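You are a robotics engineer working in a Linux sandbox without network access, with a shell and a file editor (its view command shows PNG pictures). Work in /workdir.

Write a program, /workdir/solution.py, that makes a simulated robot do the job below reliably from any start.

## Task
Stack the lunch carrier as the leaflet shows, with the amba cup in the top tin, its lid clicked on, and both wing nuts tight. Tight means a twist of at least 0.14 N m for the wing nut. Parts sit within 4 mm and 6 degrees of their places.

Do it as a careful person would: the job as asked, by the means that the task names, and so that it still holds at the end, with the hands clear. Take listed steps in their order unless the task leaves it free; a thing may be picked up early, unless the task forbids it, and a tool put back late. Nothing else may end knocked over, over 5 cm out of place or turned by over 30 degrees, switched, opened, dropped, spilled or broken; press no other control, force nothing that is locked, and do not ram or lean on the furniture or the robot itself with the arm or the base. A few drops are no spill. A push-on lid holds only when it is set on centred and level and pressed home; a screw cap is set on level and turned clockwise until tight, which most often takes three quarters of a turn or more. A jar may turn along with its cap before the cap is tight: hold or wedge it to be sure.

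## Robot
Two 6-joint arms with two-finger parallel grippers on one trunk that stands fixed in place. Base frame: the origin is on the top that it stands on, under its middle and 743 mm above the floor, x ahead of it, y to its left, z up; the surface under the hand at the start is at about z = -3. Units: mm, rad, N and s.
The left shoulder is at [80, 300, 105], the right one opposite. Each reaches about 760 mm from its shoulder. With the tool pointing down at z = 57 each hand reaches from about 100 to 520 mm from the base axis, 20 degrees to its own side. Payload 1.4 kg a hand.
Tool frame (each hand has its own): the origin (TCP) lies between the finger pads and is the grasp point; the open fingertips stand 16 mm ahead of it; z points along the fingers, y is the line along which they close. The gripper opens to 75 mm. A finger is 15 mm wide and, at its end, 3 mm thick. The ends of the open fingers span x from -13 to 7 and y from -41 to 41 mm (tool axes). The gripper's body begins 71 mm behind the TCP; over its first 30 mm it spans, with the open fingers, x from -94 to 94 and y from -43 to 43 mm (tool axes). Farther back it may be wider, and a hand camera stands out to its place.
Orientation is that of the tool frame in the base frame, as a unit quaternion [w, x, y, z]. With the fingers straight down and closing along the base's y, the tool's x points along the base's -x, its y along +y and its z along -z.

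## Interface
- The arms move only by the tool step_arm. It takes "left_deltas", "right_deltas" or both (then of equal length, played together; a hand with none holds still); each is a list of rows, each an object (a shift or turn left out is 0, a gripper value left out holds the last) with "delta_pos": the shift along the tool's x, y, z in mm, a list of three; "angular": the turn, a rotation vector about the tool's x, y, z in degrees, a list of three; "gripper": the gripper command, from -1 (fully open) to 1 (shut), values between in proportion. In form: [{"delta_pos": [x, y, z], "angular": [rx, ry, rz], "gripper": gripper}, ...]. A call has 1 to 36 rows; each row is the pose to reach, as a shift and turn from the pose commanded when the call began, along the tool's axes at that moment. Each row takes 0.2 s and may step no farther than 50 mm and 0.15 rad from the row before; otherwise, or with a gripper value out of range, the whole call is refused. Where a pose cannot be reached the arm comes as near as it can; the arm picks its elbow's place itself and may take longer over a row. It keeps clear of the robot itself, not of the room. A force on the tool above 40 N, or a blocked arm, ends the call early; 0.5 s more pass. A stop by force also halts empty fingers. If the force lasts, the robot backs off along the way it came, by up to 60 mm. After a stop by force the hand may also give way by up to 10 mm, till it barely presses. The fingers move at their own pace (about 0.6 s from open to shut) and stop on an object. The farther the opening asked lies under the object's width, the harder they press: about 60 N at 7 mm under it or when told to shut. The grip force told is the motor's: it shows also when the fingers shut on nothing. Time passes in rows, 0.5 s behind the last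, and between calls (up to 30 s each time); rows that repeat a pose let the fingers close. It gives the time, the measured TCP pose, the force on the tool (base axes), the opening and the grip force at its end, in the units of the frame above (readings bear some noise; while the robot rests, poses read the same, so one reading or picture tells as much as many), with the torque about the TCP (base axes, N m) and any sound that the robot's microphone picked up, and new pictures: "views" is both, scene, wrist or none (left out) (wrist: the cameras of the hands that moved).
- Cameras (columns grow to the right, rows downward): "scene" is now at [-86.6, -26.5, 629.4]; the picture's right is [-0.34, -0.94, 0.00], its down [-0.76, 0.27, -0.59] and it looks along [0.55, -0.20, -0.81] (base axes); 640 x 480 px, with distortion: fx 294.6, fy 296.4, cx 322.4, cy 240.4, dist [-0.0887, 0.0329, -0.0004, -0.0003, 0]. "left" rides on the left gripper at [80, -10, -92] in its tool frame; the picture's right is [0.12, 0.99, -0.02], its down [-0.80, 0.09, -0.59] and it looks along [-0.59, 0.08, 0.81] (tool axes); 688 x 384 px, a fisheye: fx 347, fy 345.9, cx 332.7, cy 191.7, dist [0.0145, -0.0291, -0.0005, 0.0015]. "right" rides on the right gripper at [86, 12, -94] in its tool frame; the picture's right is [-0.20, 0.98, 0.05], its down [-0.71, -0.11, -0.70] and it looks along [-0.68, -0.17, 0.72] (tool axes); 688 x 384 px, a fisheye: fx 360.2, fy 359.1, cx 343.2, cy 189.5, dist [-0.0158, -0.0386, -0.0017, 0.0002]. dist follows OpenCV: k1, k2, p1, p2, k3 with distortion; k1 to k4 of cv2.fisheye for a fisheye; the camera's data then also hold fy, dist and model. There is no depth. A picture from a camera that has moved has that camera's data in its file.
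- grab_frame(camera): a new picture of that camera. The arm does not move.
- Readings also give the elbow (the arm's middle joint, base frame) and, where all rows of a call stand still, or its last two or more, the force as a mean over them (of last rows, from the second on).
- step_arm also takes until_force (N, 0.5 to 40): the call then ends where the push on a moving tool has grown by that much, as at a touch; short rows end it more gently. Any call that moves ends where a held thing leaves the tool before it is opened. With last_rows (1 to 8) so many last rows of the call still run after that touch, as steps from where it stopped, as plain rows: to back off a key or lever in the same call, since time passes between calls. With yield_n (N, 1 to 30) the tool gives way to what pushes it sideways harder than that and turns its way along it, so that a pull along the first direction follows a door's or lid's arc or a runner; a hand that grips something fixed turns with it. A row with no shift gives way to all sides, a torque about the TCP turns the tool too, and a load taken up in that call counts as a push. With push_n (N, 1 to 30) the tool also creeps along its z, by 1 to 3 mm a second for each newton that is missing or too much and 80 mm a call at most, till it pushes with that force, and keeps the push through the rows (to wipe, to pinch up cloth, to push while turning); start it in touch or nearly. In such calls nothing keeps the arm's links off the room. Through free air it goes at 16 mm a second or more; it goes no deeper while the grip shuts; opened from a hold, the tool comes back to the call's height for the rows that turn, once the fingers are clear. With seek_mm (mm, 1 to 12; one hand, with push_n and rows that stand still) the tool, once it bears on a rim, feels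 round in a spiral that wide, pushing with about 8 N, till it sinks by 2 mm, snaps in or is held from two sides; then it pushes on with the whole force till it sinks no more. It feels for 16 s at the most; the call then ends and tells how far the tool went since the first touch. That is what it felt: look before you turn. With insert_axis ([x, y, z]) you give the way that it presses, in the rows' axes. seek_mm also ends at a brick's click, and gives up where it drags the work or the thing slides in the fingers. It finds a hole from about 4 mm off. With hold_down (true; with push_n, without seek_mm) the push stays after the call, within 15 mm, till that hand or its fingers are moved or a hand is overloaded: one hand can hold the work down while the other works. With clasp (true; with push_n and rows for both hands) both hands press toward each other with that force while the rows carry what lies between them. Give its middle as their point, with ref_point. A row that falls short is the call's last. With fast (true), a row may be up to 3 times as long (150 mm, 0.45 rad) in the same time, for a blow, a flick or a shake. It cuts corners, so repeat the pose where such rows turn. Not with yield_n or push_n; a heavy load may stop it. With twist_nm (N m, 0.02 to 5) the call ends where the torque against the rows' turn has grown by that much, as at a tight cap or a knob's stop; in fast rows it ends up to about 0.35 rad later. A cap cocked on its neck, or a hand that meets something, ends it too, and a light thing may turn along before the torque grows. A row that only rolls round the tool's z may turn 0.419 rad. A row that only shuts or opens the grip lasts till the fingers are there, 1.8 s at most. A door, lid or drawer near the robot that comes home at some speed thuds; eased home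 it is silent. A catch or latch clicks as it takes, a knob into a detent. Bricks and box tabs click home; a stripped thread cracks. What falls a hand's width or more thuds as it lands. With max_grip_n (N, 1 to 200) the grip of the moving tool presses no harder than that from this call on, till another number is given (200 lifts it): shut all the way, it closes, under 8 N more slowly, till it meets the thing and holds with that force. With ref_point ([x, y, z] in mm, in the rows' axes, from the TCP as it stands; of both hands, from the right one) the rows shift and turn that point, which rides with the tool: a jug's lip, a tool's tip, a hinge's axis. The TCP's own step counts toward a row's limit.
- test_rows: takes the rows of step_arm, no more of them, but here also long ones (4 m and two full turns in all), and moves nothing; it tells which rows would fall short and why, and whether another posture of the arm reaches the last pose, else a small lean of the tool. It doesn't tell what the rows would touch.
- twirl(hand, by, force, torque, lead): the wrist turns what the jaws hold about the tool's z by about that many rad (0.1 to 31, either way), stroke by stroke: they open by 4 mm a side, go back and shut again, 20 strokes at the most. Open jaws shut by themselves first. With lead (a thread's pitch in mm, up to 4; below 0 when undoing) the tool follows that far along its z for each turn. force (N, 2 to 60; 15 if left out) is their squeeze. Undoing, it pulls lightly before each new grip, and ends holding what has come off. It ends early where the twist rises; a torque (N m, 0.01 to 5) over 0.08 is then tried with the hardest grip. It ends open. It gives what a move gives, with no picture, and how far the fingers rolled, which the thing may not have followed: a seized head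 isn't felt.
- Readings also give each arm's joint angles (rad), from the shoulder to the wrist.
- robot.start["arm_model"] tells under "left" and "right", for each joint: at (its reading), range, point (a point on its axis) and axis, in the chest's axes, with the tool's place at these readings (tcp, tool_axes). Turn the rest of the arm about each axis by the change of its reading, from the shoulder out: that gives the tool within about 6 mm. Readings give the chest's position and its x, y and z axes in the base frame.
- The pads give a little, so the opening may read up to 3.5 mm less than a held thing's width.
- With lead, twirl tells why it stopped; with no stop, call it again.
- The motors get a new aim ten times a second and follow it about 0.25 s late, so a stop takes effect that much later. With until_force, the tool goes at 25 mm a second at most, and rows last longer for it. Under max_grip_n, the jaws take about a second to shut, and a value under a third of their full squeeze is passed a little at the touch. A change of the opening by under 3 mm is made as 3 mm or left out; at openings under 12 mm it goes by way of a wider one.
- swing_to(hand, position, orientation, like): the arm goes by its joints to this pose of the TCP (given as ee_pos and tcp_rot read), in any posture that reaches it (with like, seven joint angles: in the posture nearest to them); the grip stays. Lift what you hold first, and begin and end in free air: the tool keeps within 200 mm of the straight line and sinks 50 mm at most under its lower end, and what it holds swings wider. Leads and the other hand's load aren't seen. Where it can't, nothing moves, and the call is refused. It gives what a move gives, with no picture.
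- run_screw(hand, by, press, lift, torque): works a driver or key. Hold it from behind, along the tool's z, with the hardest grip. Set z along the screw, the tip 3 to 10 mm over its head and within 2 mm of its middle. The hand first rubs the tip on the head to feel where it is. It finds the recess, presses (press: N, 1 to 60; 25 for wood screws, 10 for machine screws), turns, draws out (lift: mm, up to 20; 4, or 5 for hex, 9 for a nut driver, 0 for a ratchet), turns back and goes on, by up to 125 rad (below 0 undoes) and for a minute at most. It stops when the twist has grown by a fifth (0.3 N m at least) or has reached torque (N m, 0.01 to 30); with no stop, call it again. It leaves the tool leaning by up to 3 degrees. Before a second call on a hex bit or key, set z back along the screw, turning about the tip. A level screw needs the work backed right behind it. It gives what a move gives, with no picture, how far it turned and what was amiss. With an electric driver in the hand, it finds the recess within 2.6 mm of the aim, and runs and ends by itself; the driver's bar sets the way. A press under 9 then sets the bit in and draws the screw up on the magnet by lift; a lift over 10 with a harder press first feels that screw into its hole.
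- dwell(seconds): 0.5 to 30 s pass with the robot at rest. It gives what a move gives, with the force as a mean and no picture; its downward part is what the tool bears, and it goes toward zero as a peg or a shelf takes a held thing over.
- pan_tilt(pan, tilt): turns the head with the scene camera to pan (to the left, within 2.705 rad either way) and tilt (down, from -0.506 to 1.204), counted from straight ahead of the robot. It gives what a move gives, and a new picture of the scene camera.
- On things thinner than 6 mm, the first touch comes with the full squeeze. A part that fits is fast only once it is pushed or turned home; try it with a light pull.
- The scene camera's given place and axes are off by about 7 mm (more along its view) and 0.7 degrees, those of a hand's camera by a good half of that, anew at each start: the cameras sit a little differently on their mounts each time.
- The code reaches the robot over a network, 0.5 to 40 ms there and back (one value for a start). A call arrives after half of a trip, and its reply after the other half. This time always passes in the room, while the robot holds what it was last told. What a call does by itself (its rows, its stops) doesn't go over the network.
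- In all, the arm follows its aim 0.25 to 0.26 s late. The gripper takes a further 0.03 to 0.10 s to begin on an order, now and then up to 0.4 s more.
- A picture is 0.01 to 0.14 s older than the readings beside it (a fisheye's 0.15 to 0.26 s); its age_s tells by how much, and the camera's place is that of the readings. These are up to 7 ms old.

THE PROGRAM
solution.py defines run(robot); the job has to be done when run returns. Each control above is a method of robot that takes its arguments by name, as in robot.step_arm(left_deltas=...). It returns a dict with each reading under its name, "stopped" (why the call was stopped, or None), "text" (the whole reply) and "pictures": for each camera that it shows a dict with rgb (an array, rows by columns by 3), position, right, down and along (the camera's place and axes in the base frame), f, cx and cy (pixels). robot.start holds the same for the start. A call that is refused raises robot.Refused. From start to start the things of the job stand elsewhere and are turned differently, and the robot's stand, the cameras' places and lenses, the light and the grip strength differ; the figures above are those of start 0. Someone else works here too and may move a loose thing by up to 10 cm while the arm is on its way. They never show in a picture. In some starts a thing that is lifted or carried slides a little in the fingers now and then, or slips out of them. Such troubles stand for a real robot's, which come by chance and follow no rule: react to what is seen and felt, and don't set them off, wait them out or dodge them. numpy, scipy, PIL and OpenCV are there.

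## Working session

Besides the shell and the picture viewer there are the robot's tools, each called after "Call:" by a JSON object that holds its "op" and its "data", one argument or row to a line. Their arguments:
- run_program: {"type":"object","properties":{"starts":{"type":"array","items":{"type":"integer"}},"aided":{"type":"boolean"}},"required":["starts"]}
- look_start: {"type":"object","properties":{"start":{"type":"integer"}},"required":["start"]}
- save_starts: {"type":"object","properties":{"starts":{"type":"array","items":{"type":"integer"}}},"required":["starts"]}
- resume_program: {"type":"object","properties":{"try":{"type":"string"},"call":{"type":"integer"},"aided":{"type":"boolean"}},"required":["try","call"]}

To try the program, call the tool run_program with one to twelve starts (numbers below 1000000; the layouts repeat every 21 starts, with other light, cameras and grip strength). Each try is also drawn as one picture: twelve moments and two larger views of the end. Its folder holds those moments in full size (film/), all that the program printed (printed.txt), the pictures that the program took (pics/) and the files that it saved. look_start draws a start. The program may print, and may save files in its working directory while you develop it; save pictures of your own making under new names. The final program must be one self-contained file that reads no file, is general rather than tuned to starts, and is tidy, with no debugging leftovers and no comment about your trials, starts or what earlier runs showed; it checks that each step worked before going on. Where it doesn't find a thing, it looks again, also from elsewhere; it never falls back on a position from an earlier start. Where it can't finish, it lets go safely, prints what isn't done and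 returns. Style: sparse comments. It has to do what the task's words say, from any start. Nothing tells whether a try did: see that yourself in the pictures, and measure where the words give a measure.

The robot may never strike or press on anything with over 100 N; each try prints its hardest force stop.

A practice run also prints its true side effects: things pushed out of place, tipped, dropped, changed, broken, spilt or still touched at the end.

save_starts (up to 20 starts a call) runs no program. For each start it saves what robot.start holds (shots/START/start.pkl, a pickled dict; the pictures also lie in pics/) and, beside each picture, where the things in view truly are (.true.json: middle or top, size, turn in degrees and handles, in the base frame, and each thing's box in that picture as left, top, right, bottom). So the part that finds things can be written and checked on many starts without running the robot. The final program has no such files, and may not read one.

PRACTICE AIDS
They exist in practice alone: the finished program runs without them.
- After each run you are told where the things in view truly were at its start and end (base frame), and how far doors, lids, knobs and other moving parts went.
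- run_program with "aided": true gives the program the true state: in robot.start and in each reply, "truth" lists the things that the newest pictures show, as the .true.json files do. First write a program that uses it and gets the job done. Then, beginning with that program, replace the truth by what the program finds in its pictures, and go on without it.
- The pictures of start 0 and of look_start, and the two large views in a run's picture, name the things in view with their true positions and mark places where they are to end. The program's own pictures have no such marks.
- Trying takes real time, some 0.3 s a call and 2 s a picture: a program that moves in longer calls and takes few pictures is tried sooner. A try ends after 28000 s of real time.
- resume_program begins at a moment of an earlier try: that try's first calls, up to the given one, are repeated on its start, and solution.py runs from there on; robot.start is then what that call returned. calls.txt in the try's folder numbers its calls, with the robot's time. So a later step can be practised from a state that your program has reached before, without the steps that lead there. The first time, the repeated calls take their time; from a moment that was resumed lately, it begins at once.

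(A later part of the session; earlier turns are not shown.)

```bash
cd /workdir; ls; wc -l src/*; tail -3 train_d.log; tail -3 /tmp/data/label30.log; ps aux --sort=-%cpu | head -8 | cut -c1-160; du -sh /workdir /tmp/data; df -h /tmp | tail -1; ls /tmp/data
```

```text
dev
layouts.txt
m1.png
m2.png
nets
pics
plot_layouts.py
runs
shots
solution.py
src
start0
syn1.log
train_a.log
train_b.log
train_c.log
train_d.log
   12 src/0_head.py
  177 src/1_kin.py
  120 src/2_vision.py
   68 src/3_parts.py
  323 src/4_world.py
  223 src/5_plan.py
  177 src/6_rig.py
   52 src/7_grips.py
  287 src/8_handling.py
  402 src/9_job.py
 1841 total
0.38 step 11038 heat 0.606 curve 0.344 pt 2.07 cv 0.90
0.42 step 12340 heat 0.594 curve 0.330 pt 2.05 cv 0.88
0.46 step 12994 heat 0.589 curve 0.327 pt 2.05 cv 0.87
USER       PID %CPU %MEM    VSZ   RSS TTY      STAT START   TIME COMMAND
root       406  0.8  0.0      0     0 ?        I    07:05   3:52 [kdamond.0]
root         1  0.5  0.3  66060 13840 ?        S<Ll 07:05   2:26 /process_api --firecracker-init --addr 0.0.0.0:2024 --max-ws-buffer-size 32768 --block-local-co
643        951  0.0  0.0   7672  1168 ?        Sl   07:06   0:07 line_io_tools/binary_backend --uid 1000 --gid 1000 --startup-timeout 60 --env {"AWS_CA_BUNDLE":
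359M	/workdir
21G	/tmp/data
/dev/vda        252G   22G   60G  27% /
LIMIT
ckpt
det
fake
label30.log
logs
mem.log
probe.pkl
real
src_ctx5
syn
```

```bash
cd /workdir; cat src/9_job*
```

```text
# The job

def awkwardness(site):
    """Under 4 where both hands can build the carrier and turn its nuts."""
    off = (site[..., :2, 3] - SWEET_SPOT) / (35, 50)
    return (off ** 2).sum(-1) + (wrap(bearing(site[..., :3, 0]) - np.pi / 2, np.pi) / 0.3) ** 2


class Job(Handler):
    TIGHT = 0.25
    STROKE_GAP = 44

    def __init__(self, robot):
        super().__init__(robot)
        self.twists, self.steadying = {name: [] for name in NUTS}, None

    def upright(self, name):
        place = self.world.pose(name)
        return pose(place[:3, 3], rot(2, bearing(place[:3, 0])))

    def seat(self, name):
        return pose(np.array([SEATS[name].x, 0, SEATS[name].z]) * self.world.scale)

    def goal(self, name, above=0.0):
        return raised(above) @ self.upright(SEATS[name].base) @ self.seat(name)

    def entry(self, name):
        return (SEATS[name].entry - SEATS[name].z) * self.world.scale

    def hover(self, name):
        return self.entry(name) + (50 if name in ("cup", "lid") else 20)

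    def seat_scores(self, name):
        return {hand: self.grip_scores(name, hand, self.goal(name), self.hover(name), True).max(-1) for hand in SIDE}

    def crowding(self, site):
        """What lies on this site, or so near that no hand could take it from beside the growing stack."""
        world, names = self.world, []
        with world.supposing():
            world.lay("frame", site[:3, 3], bearing(site[:3, 0]), 1, 0.01)
            for name in ("block", *SEATS):
                if name in world.parent:
                    gap = world.gap_between(name, "frame")
                    if gap < 10 or gap < 150 and name in SEATS and not self.at_hand(name, 18):
                        names.append(name)
                if name in SEATS:
                    world.put(name, SEATS[name].base, self.seat(name), spread(1, 0.01))
        return names

    def place_frame(self):
        """Have the frame stand between the arms, a rod toward each; make room there if need be."""
        world = self.world
        x, y, yaw = np.mgrid[270:381:22, -80:81:20, 1.12:2.1:0.225].reshape(3, -1)
        for _ in range(8):
            sites = pose(np.c_[x, y, np.full(len(x), world.table)], rot(2, yaw))
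            gaps = {name: PARTS["frame"].distance(apply(inv(sites) @ world.pose(name), PARTS[name].shell * world.scale)).min(-1)
                    for name in world.parent if name != "frame"}
            loose = [name for name in SEATS if name in gaps and self.at_hand(name, 18)]
            costs = awkwardness(sites) + sum(np.interp(gap, (19, 20, 80), (10, 1.5, 0)) * (1 if name in loose else 20)
                                             for name, gap in gaps.items())
            here, best = self.upright("frame"), costs.argmin()
            stays = awkwardness(here) < 4 and "block" not in self.crowding(here)
            in_the_way = self.crowding(here) if stays else [name for name in gaps if gaps[name][best] < 20]
            in_the_way = [name for name in in_the_way if name in loose]
            if in_the_way:
                self.fetch_away(in_the_way[0])
            elif stays:
                return
            else:
                sites, costs = (table[np.min(list(gaps.values()), 0) >= 20] for table in (sites, costs))
                stops = self.free_places("frame", (SWEET_SPOT + here[:2, 3]) / 2, 150)
                self.shift("frame", np.vstack([sites, stops]), np.r_[200 - 2 * costs, 100 - awkwardness(stops)])
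        raise Trouble("the frame finds no place")

    def fetch_away(self, name):
        self.persist(name, partial(self.stage, name, dict.fromkeys(SIDE, 0)))

    def guides(self, name):
        """The points of a part that have to meet the frame's."""
        if name in TINS + ("handle",):
            z = EAR_Z - EAR_HALF if name in TINS else 0
            return np.array([(ROD_X, 0, z), (-ROD_X, 0, z)]) * self.world.scale
        return np.zeros((1, 3))

    def offsets(self, name, place):
        guides = self.guides(name)
        return min((apply(self.world.pose(name), guides) - apply(place, ends) for ends in (guides, guides[::-1])),
                   key=np.linalg.norm)

    def sits(self, name):
        off = self.offsets(name, self.goal(name))
        return norm(off[:, :2]).max() < 4 and abs(off[:, 2].mean()) < 3.5 and self.world.pose(name)[2, 2] > np.cos(0.1)

    def watch(self, hand, points, tools, elevation):
        """Bring the other hand's camera to bear on the points while this hand passes through the tool poses."""
        helper, world = OTHER[hand], self.world
        postures = world.joints(hand, tools)
        postures = np.vstack([postures[joint_room(postures) > -0.1], world.q[hand]])
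        eye = (tools[0] @ world.mount[hand])[:3, 3]
        with suppress(NoWay):
            self.rig.go_and_see(helper, points, 150, elevation, points.mean(0) - eye, postures)

    def align(self, name, hand, target, within):
        """Look and nudge until the held part's guides stand over their places; target gives the part's pose."""
        rig, world = self.rig, self.world
        centre = pose(self.guides(name).mean(0))
        tolerance = spread((0.5, 0.5, 1.5), (0.03, 0.03, 0.008 if len(self.guides(name)) > 1 else 0.2))
        for attempt in range(14):
            world.doubt(name, spread(0.15, 0.003))
            rig.look(hand, OTHER[hand])
            self.check_hold(name, hand)
            off = self.offsets(name, target())
            if norm(off[:, :2]).max() < within + 0.05 * attempt and np.abs(off[:, 2]).max() < 2.5:
                return
            rig.nudge(hand, step_between(world.pose(name) @ centre, target() @ centre),
                      (world.pose(name) @ centre)[:3, 3], tolerance)

    def present(self, name, hand):
        """Hold the part just over its guides, in view of both hands. Gives its pose at any height over the seat."""
        rig, world = self.rig, self.world
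        entry, start = self.entry(name), self.hover(name)
        spin = self.best_turn(name, hand, self.goal(name), GRIPS[name].seat_turns, (0, entry / 2, start))

        def target(above):
            return self.goal(name, above) @ spin

        for _ in range(3):
            rig.travel(hand, target(start) @ world.relative(hand, name))
            world.doubt("frame", on_table(3, 0.03))
            world.doubt(name, spread(2, 0.04))
            rig.look("scene", hand)
            self.check_hold(name, hand)
            if norm(self.offsets(name, target(start))).max() < 25:
                break
        tools = np.array([target(z) for z in (entry + 4, start, entry / 2, 0)]) @ world.relative(hand, name)
        elevation = (0.7, 1.2) if name in ("cup", "cap") else (0.15, 0.55)
        self.watch(hand, apply(target(entry), self.guides(name)), tools, elevation)
        world.doubt("frame", on_table(3, 0.03))
        world.doubt(name, spread(2, 0.04))
        rig.look(hand, OTHER[hand])
        self.bring(name, hand, target(entry + 8), mm=6, learn=True)
        return target

    def entered(self, name, hand, mouth):
        self.world.doubt("frame", spread((0.5, 0.5, 0.1), 0.004))
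        self.world.doubt(name, spread(0.5, 0.02))
        self.rig.look(hand, OTHER[hand])
        off = self.offsets(name, mouth())
        return off[:, 2].max() < -min(2.5, self.entry(name) / 2) and norm(off[:, :2]).max() < 4

    def feel_round(self, name, hand, place):
        """Circle a little while bearing lightly on the guides."""
        circle = ring(1.0, 0, 13)[[*range(12)] * 2 + [0]] * np.interp(np.arange(25), (0, 4, 20, 24), (0.5, 1.5, 2.5, 0))[:, None]
        tools = pose(circle) @ place @ self.world.relative(hand, name)
        self.rig.follow(hand, self.world.joints(hand, tools))

    def insert(self, name, hand):
        rig, world = self.rig, self.world
        target, entry = self.present(name, hand), self.entry(name)
        inside = entry - min(7, entry + 2)
        for _ in range(6):
            self.align(name, hand, partial(target, entry + 4), 0.8)
            self.bring(name, hand, target(inside), mm=3)
            if self.entered(name, hand, partial(target, entry)):
                break
            self.feel_round(name, hand, target(inside))
            if self.entered(name, hand, partial(target, entry)):
                break
            self.bring(name, hand, target(entry + 6), mm=5)
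        else:
            raise Trouble("the %s does not go on" % name)
        for height in [*np.arange(entry - 25, 8, -25), 4, -2] if inside > 0 else []:
            if height < inside:
                self.bring(name, hand, target(height), mm=6)
                world.doubt("frame", spread((1, 1, 0.1), (0.005, 0.005, 0.02)))
                world.doubt(name, spread(0.5, 0.02))
                rig.look(hand, OTHER[hand])
        self.release(name, hand, SEATS[name].base)
        world.settle("frame", 2, 0.02)
        if name in NUTS:
            world.thread(name)
        rig.withdraw(hand, UP)
        rig.look(hand, OTHER[hand])

    def stack(self, name):
        world = self.world
        if world.parent[name] != SEATS[name].base or not self.sits(name):
            if name == "cap":
                self.clear_cap()
            hand = self.take(name, self.seat_scores(name))
            self.rig.face(self.goal(name)[:3, 3])
            self.rig.sounds = ""
            self.insert(name, hand)
        if not self.sits(name):
            raise Trouble("the %s does not sit in its place" % name)

    def clear_cap(self):
        for nut in NUTS:
            if self.world.parent.get(nut) == "table" and self.world.on_cap(apply(self.world.pose(nut), 8 * UP)):
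                self.fetch_away(nut)

    def press_cap(self):
        """Press the middle of the cap with the fingertips, harder and harder until it snaps on."""
        rig, world = self.rig, self.world
        headings, leans = np.arange(24) * np.pi / 12, np.arange(0, 0.8, 0.08)[:, None]
        tips = pose(9.4 * world.scale * UP, aim(headings, leans)) @ pose((-4, 0, -16))
        place = world.pose("cap")[:3, 3]
        hand = min(SIDE, key=lambda hand: norm(world.pose(hand)[:3, 3] - place))
        clear = np.min([self.space.fits(hand, pose(place + lift * UP) @ tips, 0.15, gap=14, skip=("cap", "cup"))
                        for lift in (0, 25)], 0)
        tip = tips[np.unravel_index((np.minimum(clear, 10) - 20 * leans).argmax(), clear.shape)]

        def target(above):
            return pose(world.pose("cap")[:3, 3] + above * UP) @ tip

        rig.jaws(hand, 14)
        rig.travel(hand, target(25), margin=8)
        rig.look(hand, OTHER[hand])
        self.close_in(hand, partial(target, 5), (hand, OTHER[hand]))
        rig.slide(hand, target(-2), 3)
        for force in (8, 14, 20, 26, 32):
            snapped = rig.heard("snap", "click")
            rig.push(hand, -force * UP)
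            if snapped:
                break
        rig.follow(hand, world.q[hand][None])
        rig.withdraw(hand, UP)
        world.doubt("cap", spread(2, 0.05))
        rig.look(hand, OTHER[hand])

    def close_cup(self):
        self.stack("cap")
        self.press_cap()
        if not self.rig.heard("snap", "click"):
            raise Trouble("the cap has not clicked on")

    def strokes(self, name, hand):
        """Grips on a nut by lean and by heading in steps of five degrees, and how far each can be turned."""
        headings, leans = -np.arange(72) * np.pi / 36, np.arange(0.4, 0.9, 0.08)[:, None]
        grips = pose(13 * self.world.scale * UP, aim(headings, leans)) @ raised(-9)
        tools = self.upright(name) @ grips
        clear = self.space.fits(hand, tools, 0.07, gap=self.STROKE_GAP, skip=(name,)) > 1
        clear &= joint_room(self.world.joints(hand, raised(16) @ tools)) > 0.02
        return grips, np.cumprod([np.roll(clear, -i, 1) for i in range(25)], 0)[1:].sum(0) * np.pi / 36

    def steady(self, name):
        """Hold the carrier by an ear across from the nut, so that it cannot turn along. Tells the free hand."""
        rig, world = self.rig, self.world
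        rig.park_both()
        hand = nearer_hand((world.pose("frame") - world.pose(name))[:3, 3])
        grips = spun(np.pi * (SEATS[name].x < 0)) @ EAR_GRIP.tools(world.scale)[:, 0]
        gap = EAR_GRIP.width + EAR_GRIP.spare
        clear = np.min([self.space.fits(hand, self.upright("frame") @ grips @ raised(-back), gap=gap) for back in (0, 45)], 0)
        grip = grips[(np.minimum(clear, 3) - EAR_GRIP.cost - self.space.rng.random(len(grips))).argmax()]

        def target(back):
            return self.upright("frame") @ grip @ raised(-back)

        rig.travel(hand, target(45), gap)
        self.watch(hand, target(-10)[None, :3, 3], np.array([target(0)]), (0.3, 0.9))
        for back in (22, 10):
            world.doubt("frame", on_table(2, 0.03))
            rig.look(*SIDE)
            rig.slide(hand, target(back))
        self.close_in(hand, partial(target, 0), SIDE)
        self.steadying = hand
        if not 2 < rig.jaws(hand, 0, max_grip_n=EAR_GRIP.force) < EAR_GRIP.width + 5:
            raise Trouble("the fingers missed the carrier's ear")
        world.doubt("frame", on_table(2, 0.03))
        rig.look(*SIDE)
        rig.go_and_see(OTHER[hand], apply(world.pose(name), 10 * UP), 160, (0.4, 0.8))
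        world.doubt(name, spread((0, 0, 1), (0, 0, 0.3)))
        rig.look(OTHER[hand])
        return OTHER[hand]

    def let_go(self):
        hand, self.steadying = self.steadying, None
        if hand:
            self.rig.jaws(hand, EAR_GRIP.width + EAR_GRIP.spare)
            self.rig.withdraw(hand, -self.world.pose(hand)[:3, 2])
            self.world.settle("frame", 3, 0.04)

    def wind(self, name, hand, axis, angle):
        """Turn the gripped nut clockwise, in steps that shorten as the twist grows. Tells whether it came tight."""
        rig, world, twists = self.rig, self.world, self.twists[name]
        start, done, high = inv(axis) @ world.pose(hand), 0.0, 0
        while done < angle - 0.02 or high:
            limit = self.TIGHT + np.clip(np.median([0.09, *twists]), 0.06, 0.14)
            step = np.clip((limit - max([0, *twists[-2:]])) / 0.6, 0.06, 0.45)
            step = min(step, max(angle - done, 0.04))
            tools = axis @ spun(-np.linspace(done, done + step, int(step / 0.1) + 2)[1:]) @ start
            twists.append(rig.follow(hand, world.joints(hand, tools), rest=3)[hand + "_moment"][2])
            done, high = done + step, (high + 1) * (twists[-1] > limit)
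            if high == 2:
                return True
        return False

    def stroke(self, name, hand):
        """Grip the nut across its wings or its hub and turn it on. Tells whether it came tight."""
        rig, world = self.rig, self.world
        grips, sweeps = (table[:, ::18] for table in self.strokes(name, hand))
        best = np.unravel_index((sweeps - 0.02 * np.arange(len(sweeps))[:, None]).argmax(), sweeps.shape)
        if sweeps[best] < 0.15:
            raise Trouble("no room to turn the %s" % name)
        start = raised(16) @ self.upright(name) @ grips[best]
        rig.travel(hand, start, self.STROKE_GAP, margin=5 if norm((start - world.pose(hand))[:3, 3]) < 25 else 15)
        rig.look(hand)
        self.close_in(hand, lambda: self.upright(name) @ grips[best], (hand,))
        axis = self.upright(name)
        try:
            if rig.jaws(hand, 0, max_grip_n=200) < 7:
                world.doubt(name, spread((0, 0, 1), (0, 0, 0.5)))
                raise Trouble("the fingers missed the %s" % name)
            world.attach(name, hand, spread(1.5, 0.1))
            return self.wind(name, hand, axis, sweeps[best])
        finally:
            world.thread(name)
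            rig.follow(hand, world.q[hand][None])
            rig.jaws(hand, self.STROKE_GAP)
            rig.withdraw(hand, UP, 16)
            world.doubt("frame", spread((2, 2, 0.3), (0.008, 0.008, 0.03)))
            rig.look(*SIDE)

    def tighten(self, name):
        """Run the nut down until two fresh grips in a row find it tight, on the handle."""
        hand, tight = self.steady(name), 0
        for _ in range(45):
            tight = (tight + 1) * self.stroke(name, hand)
            if tight >= 2 and self.world.relative(name, "handle")[2, 3] < 7.5 + tight / 2:
                return self.let_go()
        raise Trouble("the %s does not come tight" % name)

    def recover(self):
        """After trouble: find out what became of a held part, and clear the hands."""
        rig, world = self.rig, self.world
        self.let_go()
        for hand in SIDE:
            name = world.held(hand)
            off = norm((world.pose(name) - self.goal(name))[:2, 3]) if name in SEATS else np.inf
            if name and self.holds(name, hand):
                if off < 40:
                    rig.withdraw(hand, UP, (self.goal(name, self.entry(name) + 20) - world.pose(name))[2, 3])
                rig.park(OTHER[hand])
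                self.put_aside(name, hand)
            elif name:
                if off < 8:
                    world.put(name, SEATS[name].base, self.seat(name), spread(3, (0.05, 0.05, 0.5)))
                else:
                    world.settle(name, 30, 0.5)
                rig.jaws(hand, self.opening(name) - 4)
                rig.withdraw(hand, -world.pose(hand)[:3, 2] if name == "frame" else UP)
        rig.park_both()
        self.sweep()

    def locate(self, name, trouble):
        """Make sure where the part is, before a step and after trouble with it."""
        world = self.world
        if name in world.parent and world.parent[name] != "table":
            if not trouble or self.twists.get(name):
                return
            world.doubt(name, spread(2, 0.05))
            if any(self.inspect(self.goal(name, 15)[:3, 3], far, (0.6, 1.1))[name] > 0.8 for far in (160, 220)):
                return
        elif name in world.parent and not isinstance(trouble, Lost):
            self.rig.face(world.pose(name)[:3, 3])
            return
        self.search(name)

    def persist(self, name, action):
        """Do a step, starting it over from a fresh look where it goes wrong."""
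        trouble, self.failed = None, []
        for _ in range(8):
            try:
                if trouble:
                    self.recover()
                self.locate(name, trouble)
                return action()
            except Trouble as error:
                trouble = error
        raise trouble

    def steps(self):
        yield "standing the frame within reach", "frame", self.place_frame
        for name in SEATS:
            yield "fitting the " + name, name, self.close_cup if name == "cap" else partial(self.stack, name)
            if name in NUTS:
                yield "tightening the " + name, name, partial(self.tighten, name)


def run(robot):
    job = Job(robot)
    steps = list(job.steps())
    try:
        job.survey()
        while steps:
            job.persist(*steps[0][1:])
            steps.pop(0)
    except Trouble as trouble:
        print("Stopped: %s. Not done: %s." % (trouble, ", ".join(step[0] for step in steps)))
    with suppress(Trouble):
        job.recover()
```

```bash
cd /workdir; cat src/8_handling.py src/7_grips.py
```

```text
# Finding, taking and setting down

class Handler:
    def __init__(self, robot):
        self.rig = Rig(robot)
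        self.world, self.space = self.rig.world, self.rig.space
        self.failed = []

    def sweep(self, pans=(-1.15, -0.4, 0.4, 1.15), tilt=0.95):
        """Look over the table with the head; tells how well each part was seen at best."""
        views = [self.rig.gaze(pan, tilt) for pan in pans]
        self.space.find_board()
        self.space.widen()
        return {name: max(view[name] for view in views) for name in PARTS}

    def survey(self):
        self.sweep()
        for hand in SIDE:
            self.rig.anchor(hand)
            self.rig.look(hand)
        self.rig.park_both()
        self.sweep()

    def inspect(self, point, distance, elevation=(0.9, 1.45)):
        hand = nearer_hand(point)
        self.rig.park(OTHER[hand])
        self.rig.go_and_see(hand, point, distance, elevation)
        return self.rig.look(hand)

    def search(self, name):
        """Find a loose part anew: with the head, else with the hands from where it was last seen outward."""
        world = self.world
        last = world.pose(name)[:2, 3] if name in world.parent else np.array([300.0, 0.0])
        self.rig.park_both()
        world.forget(name)
        if self.sweep(np.linspace(-1.3, 1.3, 5) + self.space.rng.uniform(-0.2, 0.2))[name] > 1.5:
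            return
        spots = np.mgrid[130:600:190, -600:601:200].reshape(2, -1).T
        spots = [last, *spots[np.argsort(norm(spots - last))]]
        for _ in range(40):
            if not spots:
                break
            guess = world.pose(name)[:2, 3] if name in world.parent else None
            with suppress(Trouble):
                if guess is None:
                    self.inspect(np.r_[spots.pop(0), world.table], 280)
                elif self.inspect(np.r_[guess, world.table], 200)[name] > 1.2:
                    return
            if guess is not None:
                world.forget(name)
        raise Trouble("the %s is nowhere to be seen" % name)

    def opening(self, name):
        return GRIPS[name].width * self.world.scale + GRIPS[name].spare

    def holds(self, name, hand):
        width = GRIPS[name].width * self.world.scale
        return (10 if name in NUTS else max(width - 6, 0.7)) < self.world.gap[hand] < width + 4

    def grip_scores(self, name, hand, place, rise=12, seated=False):
        """How good each grip is with the part at this place and up to so much higher; below zero where it will not do."""
        tools = place @ GRIPS[name].tools(self.world.scale, seated)
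        away = ik(OTHER[hand], parked(OTHER[hand]))
        lifts = np.linspace(0, rise, int(rise / 50) + 2)
        room = np.min([joint_room(self.world.joints(hand, raised(lift) @ tools)) for lift in lifts], 0)
        score = np.where(room > 0.07, BEST_GRIP + 30 * np.minimum(room - 0.3, 0) - GRIPS[name].cost[:, None], -1e3)
        for lift in (*lifts, rise + 35):
            ok = score > 0
            clear = self.space.fits(hand, raised(lift) @ tools[ok], 0.03, gap=self.opening(name), moved={name: place}, other=away)
            score[ok] += np.clip(clear - 8, -12, 0) / (3 if lift else 1.5) - 1e3 * (clear < 0) * (lift <= rise)
        return score

    def rise(self, name):
        """How far the part has to rise to come free."""
        return 12 + (self.world.parent[name] != "table" and (SEATS[name].entry - SEATS[name].z) * self.world.scale + 8)

    def misgivings(self, tools):
        """How many grips like these have failed."""
        return sum((norm(tools[..., :3, 3] - bad[:3, 3]) < 25) & ((tools * bad)[..., :3, :3].sum((-1, -2)) > 2.85)
                   for bad in self.failed)

    def take_scores(self, name, hand):
        place = self.world.pose(name)
        tools = place @ GRIPS[name].tools(self.world.scale)
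        return self.grip_scores(name, hand, place, self.rise(name)) - 3 * self.misgivings(tools)

    def at_hand(self, name, least=0):
        return any(self.take_scores(name, hand).max() > least for hand in SIDE)

    def close_in(self, hand, target, cameras):
        rig, world = self.rig, self.world
        if norm((target() - world.pose(hand))[:3, 3]) > 35:
            raise Trouble("things lie otherwise than expected")
        rig.slide(hand, target(), 5, learn=True)
        for _ in range(4):
            rig.look(*cameras)
            step = step_between(world.pose(hand) @ raised(12), target() @ raised(12))
            if norm(step[:3]) < 1.8:
                break
            rig.nudge(hand, step, apply(world.pose(hand), 12 * UP), spread(1, 0.03))

    def approach(self, name, hand, tool):
        """From where to come to a grip: along the fingers, which keeps the part in view, or else more from above."""
        ways = np.linspace(-tool[:3, 2], UP, 4)
        ways = np.vstack([ways, ways[1] + ring(0.5, 0, 9)[1:]])
        path = pose(np.multiply.outer((15, 30, 45), ways)) @ tool
        clear = np.minimum(self.space.fits(hand, path, 0.03, gap=self.opening(name)).min(0), 8)
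        return ways[(clear - 3 * norm(ways - ways[0])).argmax()]

    def pick(self, name, hand, grip):
        rig, world = self.rig, self.world
        planned, rise, loose = world.pose(name) @ grip, self.rise(name), world.parent[name] == "table"

        def target():
            tools = world.pose(name) @ GRIPS[name].turns @ grip
            return tools[norm(step_between(planned, tools)[:, 3:]).argmin()]

        rig.park(OTHER[hand])
        self.failed.append(planned)
        if not rig.reaches(hand, planned):
            self.failed += [planned] * 3
            raise NoWay("the arm would meet the robot")
        way = self.approach(name, hand, planned)
        rig.travel(hand, pose(45 * way) @ planned, self.opening(name))
        world.doubt(name, on_table(4, 0.05))
        for height in (22, 10, 0):
            if name == "frame":
                rig.face(target()[:3, 3])
            seen, change = rig.look(hand)[name], step_between(planned, target())
            if seen < 0.6 and height == 22:
                raise (Lost if loose else Trouble)("the %s is not to be seen" % name)
            if norm(change[:3]) > 25 or norm(change[3:]) > 0.35:
                raise Trouble("the %s lies otherwise than expected" % name)
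            if height:
                rig.slide(hand, pose(height * way) @ target())
        self.close_in(hand, target, (hand,))
        rig.jaws(hand, 0, max_grip_n=GRIPS[name].force)
        if not self.holds(name, hand):
            rig.jaws(hand, self.opening(name))
            world.doubt(name, on_table(8, 0.3))
            raise Trouble("the fingers missed the %s" % name)
        world.attach(name, hand, spread(3, 0.06))
        rig.look(hand)
        self.failed.pop()
        rig.withdraw(hand, UP, max(rise, 40))
        world.doubt(name, spread(1, 0.03))
        rig.look(hand)
        self.check_hold(name, hand)

    def check_hold(self, name, hand):
        if not self.holds(name, hand):
            raise Trouble("the %s slipped" % name)

    def best_turn(self, name, hand, place, turns, lifts):
        """The turn of the held part at which the arm has most room at this place."""
        tools = place @ turns @ self.world.relative(hand, name)
        room = np.min([joint_room(self.world.joints(hand, raised(lift) @ tools)) for lift in lifts], 0)
        away = ik(OTHER[hand], parked(OTHER[hand]))
        low, high = (self.space.fits(hand, raised(lift) @ tools, 0.03, gap=self.opening(name), cargo=False, other=away)
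                     for lift in (0, lifts[-1]))
        score = np.minimum(low, 12) + np.minimum(high, 30) / 3 + 40 * np.minimum(room, 0.3) - 1e3 * (room < 0.03)
        if score.max() < -3:
            raise Trouble("no room to set the %s down" % name)
        return turns[score.argmax()]

    def bring(self, name, hand, place, **options):
        return self.rig.slide(hand, place @ self.world.relative(hand, name), **options)

    def release(self, name, hand, parent):
        rig, world = self.rig, self.world
        world.attach(name, parent, spread(2, 0.03))
        rig.follow(hand, world.q[hand][None])
        rig.jaws(hand, self.opening(name) - 4)

    def set_down(self, name, hand, place):
        rig, world = self.rig, self.world
        place = place @ self.best_turn(name, hand, place, GRIPS[name].turns, (0, 25))
        rig.travel(hand, raised(25) @ place @ world.relative(hand, name))
        for height in (10, -2):
            world.doubt(name, spread(1.5, 0.04))
            rig.look(hand)
            self.bring(name, hand, raised(height) @ place, mm=max(height, 4))
        self.release(name, hand, "table")
        world.settle(name, 4, 0.1)
        rig.withdraw(hand, -world.pose(hand)[:3, 2] if name == "frame" else UP)
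        rig.look(hand)

    def free_places(self, name, centre, count):
        """Resting poses with room round them, at random but mostly near the centre."""
        world, space, part = self.world, self.space, PARTS[name]
        spots = centre + space.rng.normal(size=(5000, 2)) * np.linspace(4, 17, 5000)[:, None] ** 2
        bases = np.min([norm(spots - arm_base(hand)[:2]) for hand in SIDE], 0)
        spots = spots[((spots > (140, space.bench[0])) & (spots < (520, space.bench[1]))).all(-1) & (bases > 200)]
        yaws = space.rng.uniform(-np.pi, np.pi, len(spots))
        places = pose(np.c_[spots, np.full(len(spots), world.table)], rot(2, yaws)) @ part.rest
        outline = apply(places, part.shell * world.scale) * (1, 1, 0) + (world.table + 8) * UP
        return places[space.distance(outline, (name,), table=False).min(-1) > 30][:count]

    def shift(self, name, places, worth):
        """Carry the part to the best of the places that a hand can bring it to."""
        take = {hand: self.take_scores(name, hand) for hand in SIDE}
        best = 0.0, None
        for i in np.argsort(worth)[::-1]:
            if worth[i] + 2 * BEST_GRIP < best[0]:
                break
            for hand in (hand for hand in SIDE if take[hand].max() > 0):
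                scores = take[hand] + self.grip_scores(name, hand, places[i]).max(-1)[:, None] + worth[i]
                if scores.max() > best[0]:
                    best = scores.max(), (hand, np.unravel_index(scores.argmax(), scores.shape), places[i])
        if not best[1]:
            raise Lost("there is no way to move the %s" % name)
        hand, grip, place = best[1]
        self.pick(name, hand, GRIPS[name].tools(self.world.scale)[grip])
        self.set_down(name, hand, place)

    def drag(self, name):
        """Draw a low part that no grip reaches into the open, with shut fingertips on or behind it."""
        rig, world = self.rig, self.world
        behind, height = (18, 4) if name in NUTS else (-12, 9)
        hand, ways = nearer_hand(world.pose(name)[:3, 3]), ring(1.0, 0, 17)[1:, None]

        def spot():
            return apply(world.pose(name), 8 * UP) * (1, 1, 0) + (world.table + height) * UP

        axes = aim(bearing(spot() - arm_base(hand)), np.arange(0.2, 1.15, 0.04)[:, None], np.array([0, 1.5, -1.5]))
        tips = pose(-behind * ways, axes.reshape(-1, 3, 3)) @ raised(-16)
        clear = np.min([self.space.fits(hand, pose(spot() + step) @ tips, 0.06, gap=0, skip=(name,))
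                        for step in (25 * UP, 0 * UP, 45 * ways, 90 * ways)], 0)
        gain = [self.grip_scores(name, hand, pose(90 * way[0]) @ world.pose(name)).max() for way in ways]
        score = np.where(clear > 0, np.minimum(clear, 6) + np.c_[gain], -1)
        if score.max() < 0:
            raise Lost("the %s is out of reach" % name)
        way, tip = np.unravel_index(score.argmax(), score.shape)

        def target(above):
            return pose(spot() + above * UP) @ tips[way, tip]

        rig.park(OTHER[hand])
        rig.jaws(hand, 0, max_grip_n=20)
        rig.travel(hand, target(25))
        world.doubt(name, on_table(4, 0.05))
        if rig.look(hand)[name] < 0.6:
            raise Lost("the %s is not to be seen" % name)
        self.close_in(hand, partial(target, 12), (hand,))
        start = target(-7)
        rig.slide(hand, start, 4)
        rig.slide(hand, pose(90 * ways[way, 0]) @ start, 6, start=start)
        world.lay(name, world.pose(name)[:3, 3] + 85 * ways[way, 0], bearing(world.pose(name)[:3, 0]), 25, 1)
        rig.withdraw(hand, UP)
        self.inspect(spot(), 200)

    def stage(self, name, later):
        """Move the part to where a hand can take it in a way that suits its seat."""
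        if name in NUTS + ("cap",) and not self.at_hand(name):
            return self.drag(name)
        here = self.world.pose(name)[:2, 3]
        places = self.free_places(name, (300, here[1] / 2), 2000)
        places = places[norm(places[:, :2, 3] - SWEET_SPOT) > 190][:80]
        worth = [max((self.grip_scores(name, hand, place).max(-1) + later[hand]).max() for hand in SIDE)
                 for place in places]
        spots = places[:, :2, 3]
        self.shift(name, places, np.maximum(worth, 15 - norm(spots - (300, 0)) / 40) - norm(spots - here) / 150)

    def take(self, name, later):
        """Pick the part up, given each hand's scores at the seat for the ways of holding it. Tells the hand."""
        fair = max(scores.max() for scores in later.values()) - 5 - len(self.failed)
        later = {hand: np.where(scores > fair, scores, -1e3) for hand, scores in later.items()}
        for _ in range(6):
            scores = np.array([self.take_scores(name, hand) + later[hand][:, None] for hand in SIDE])
            if scores.max() > 0:
                side, way, spin = np.unravel_index(scores.argmax(), scores.shape)
                hand = list(SIDE)[side]
                self.pick(name, hand, GRIPS[name].tools(self.world.scale)[way, spin])
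                return hand
            self.stage(name, later)
        raise Trouble("no grip suits the %s" % name)

    def put_aside(self, name, hand):
        """Set a held part on the table, as near as there is room."""
        world = self.world
        places = self.free_places(name, world.pose(name)[:2, 3], 300)
        tools = places @ world.relative(hand, name)
        fits = [self.space.fits(hand, raised(lift) @ tools, gap=self.opening(name), cargo=False) for lift in (2, 25)]
        if np.min(fits, 0).max() < 0:
            raise Trouble("no room to put the %s aside" % name)
        self.set_down(name, hand, places[np.argmax(np.min(fits, 0) >= 0)])

# Grips

BEST_GRIP = 33
SWEET_SPOT = np.array([320.0, 0.0])


class Grip:
    """Tool poses on a part, as (way of holding, turn by which the part looks the same)."""

    def __init__(self, ways, turns, width, spare, force, seat_turns=None):
        self.place, self.axes, self.depth, self.cost = (np.array(column, float) for column in zip(*ways))
        self.turns, self.seat_turns = (spun(np.arange(n) * 2 * np.pi / n) for n in (turns, seat_turns or turns))
        self.width, self.spare, self.force = width, spare, force

    def tools(self, scale, seated=False):
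        return (self.seat_turns if seated else self.turns) @ (pose(self.place * scale, self.axes) @ raised(-self.depth))[:, None]


def round_grip(z, width, force):
    ways = [((0, 0, z), aim(0, lean), 11, 4 * abs(lean - 0.35)) for lean in np.linspace(0, 0.84, 12)]
    return Grip(ways, 24, width, 18, force)


TIN_GRIP = Grip([(rot(2, side * angle) @ (0, side * TIN_RADIUS, 42), aim(side * angle, lean), 10, 6 * abs(lean - 0.5))
                 for side in (1, -1) for angle in np.arange(-1.0, 1.05, 0.2) for lean in np.arange(0.35, 1.05, 0.13)],
                2, 3, 22, 200)
BY_THE_WINGS = [((0, 0, WING_Z), aim(np.pi / 2, side * lean), 12.5, 3 * abs(lean - 1.45))
                for side in (1, -1) for lean in np.arange(0.4, 2.35, 0.1)]
BY_THE_ENDS = [((0, 0, 10), rot(0, -np.pi / 2) @ aim(side + slant, lean), 12.5, 4 + 4 * abs(slant) + lean)
               for side in (0, np.pi) for slant in np.linspace(-0.8, 0.8, 5) for lean in np.linspace(0, 0.76, 7)]
NUT_GRIP = Grip(BY_THE_WINGS + BY_THE_ENDS, 2, 32, 16, 40, 36)
GRIPS = {
    "frame": Grip([((ROD_X, 0, z), aim(heading, lean), 4, abs(lean - 1.2) + z / 100) for z in (85, 130, 175)
                   for heading in (1.3, 1.6, 1.9, -1.3, -1.6, -1.9) for lean in (1.05, 1.2, 1.35)], 2, 5.6, 34, 200),
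    **dict.fromkeys(TINS, TIN_GRIP), **dict.fromkeys(NUTS, NUT_GRIP),
    "cup": round_grip(20, 42, 25), "cap": round_grip(7.5, 49, 20), "lid": round_grip(23, 25, 200),
    "handle": Grip([((0, 0, GRIP_Z), rot(1, tilt) @ aim(np.pi / 2, lean), 6, 3 * abs(lean - 0.6) + 4 * abs(tilt))
                    for lean in np.arange(0.2, 1.0, 0.1) for tilt in np.linspace(-0.4, 0.4, 5)], 2, 16, 24, 200),
}
EAR_GRIP = Grip([((-ROD_X, 0, PLATE_TOP + level * TIN_PITCH + EAR_Z), aim(heading, lean), 10,
                  4 * abs(heading) + 4 * abs(lean - 1.2) + level)
                 for level in (2, 3) for heading in np.linspace(-0.3, 0.3, 5) for lean in np.arange(0.9, 1.5, 0.1)],
                1, 23, 22, 200)

Seat = namedtuple("Seat", "base x z entry")
SEATS = {  # on which part each one ends, where, and the height at which it first meets its guide
    **{name: Seat("frame", 0, PLATE_TOP + i * TIN_PITCH, ROD_TOP - EAR_Z + EAR_HALF) for i, name in enumerate(TINS)},
    "cup": Seat("cream", 0, 7, 14), "cap": Seat("cup", 0, 21, 27), "lid": Seat("cream", 0, 41, 46),
    "handle": Seat("frame", 0, 203, ROD_TOP),
    NUTS[0]: Seat("frame", ROD_X, 214.5, ROD_TOP), NUTS[1]: Seat("frame", -ROD_X, 214.5, ROD_TOP),
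}
```

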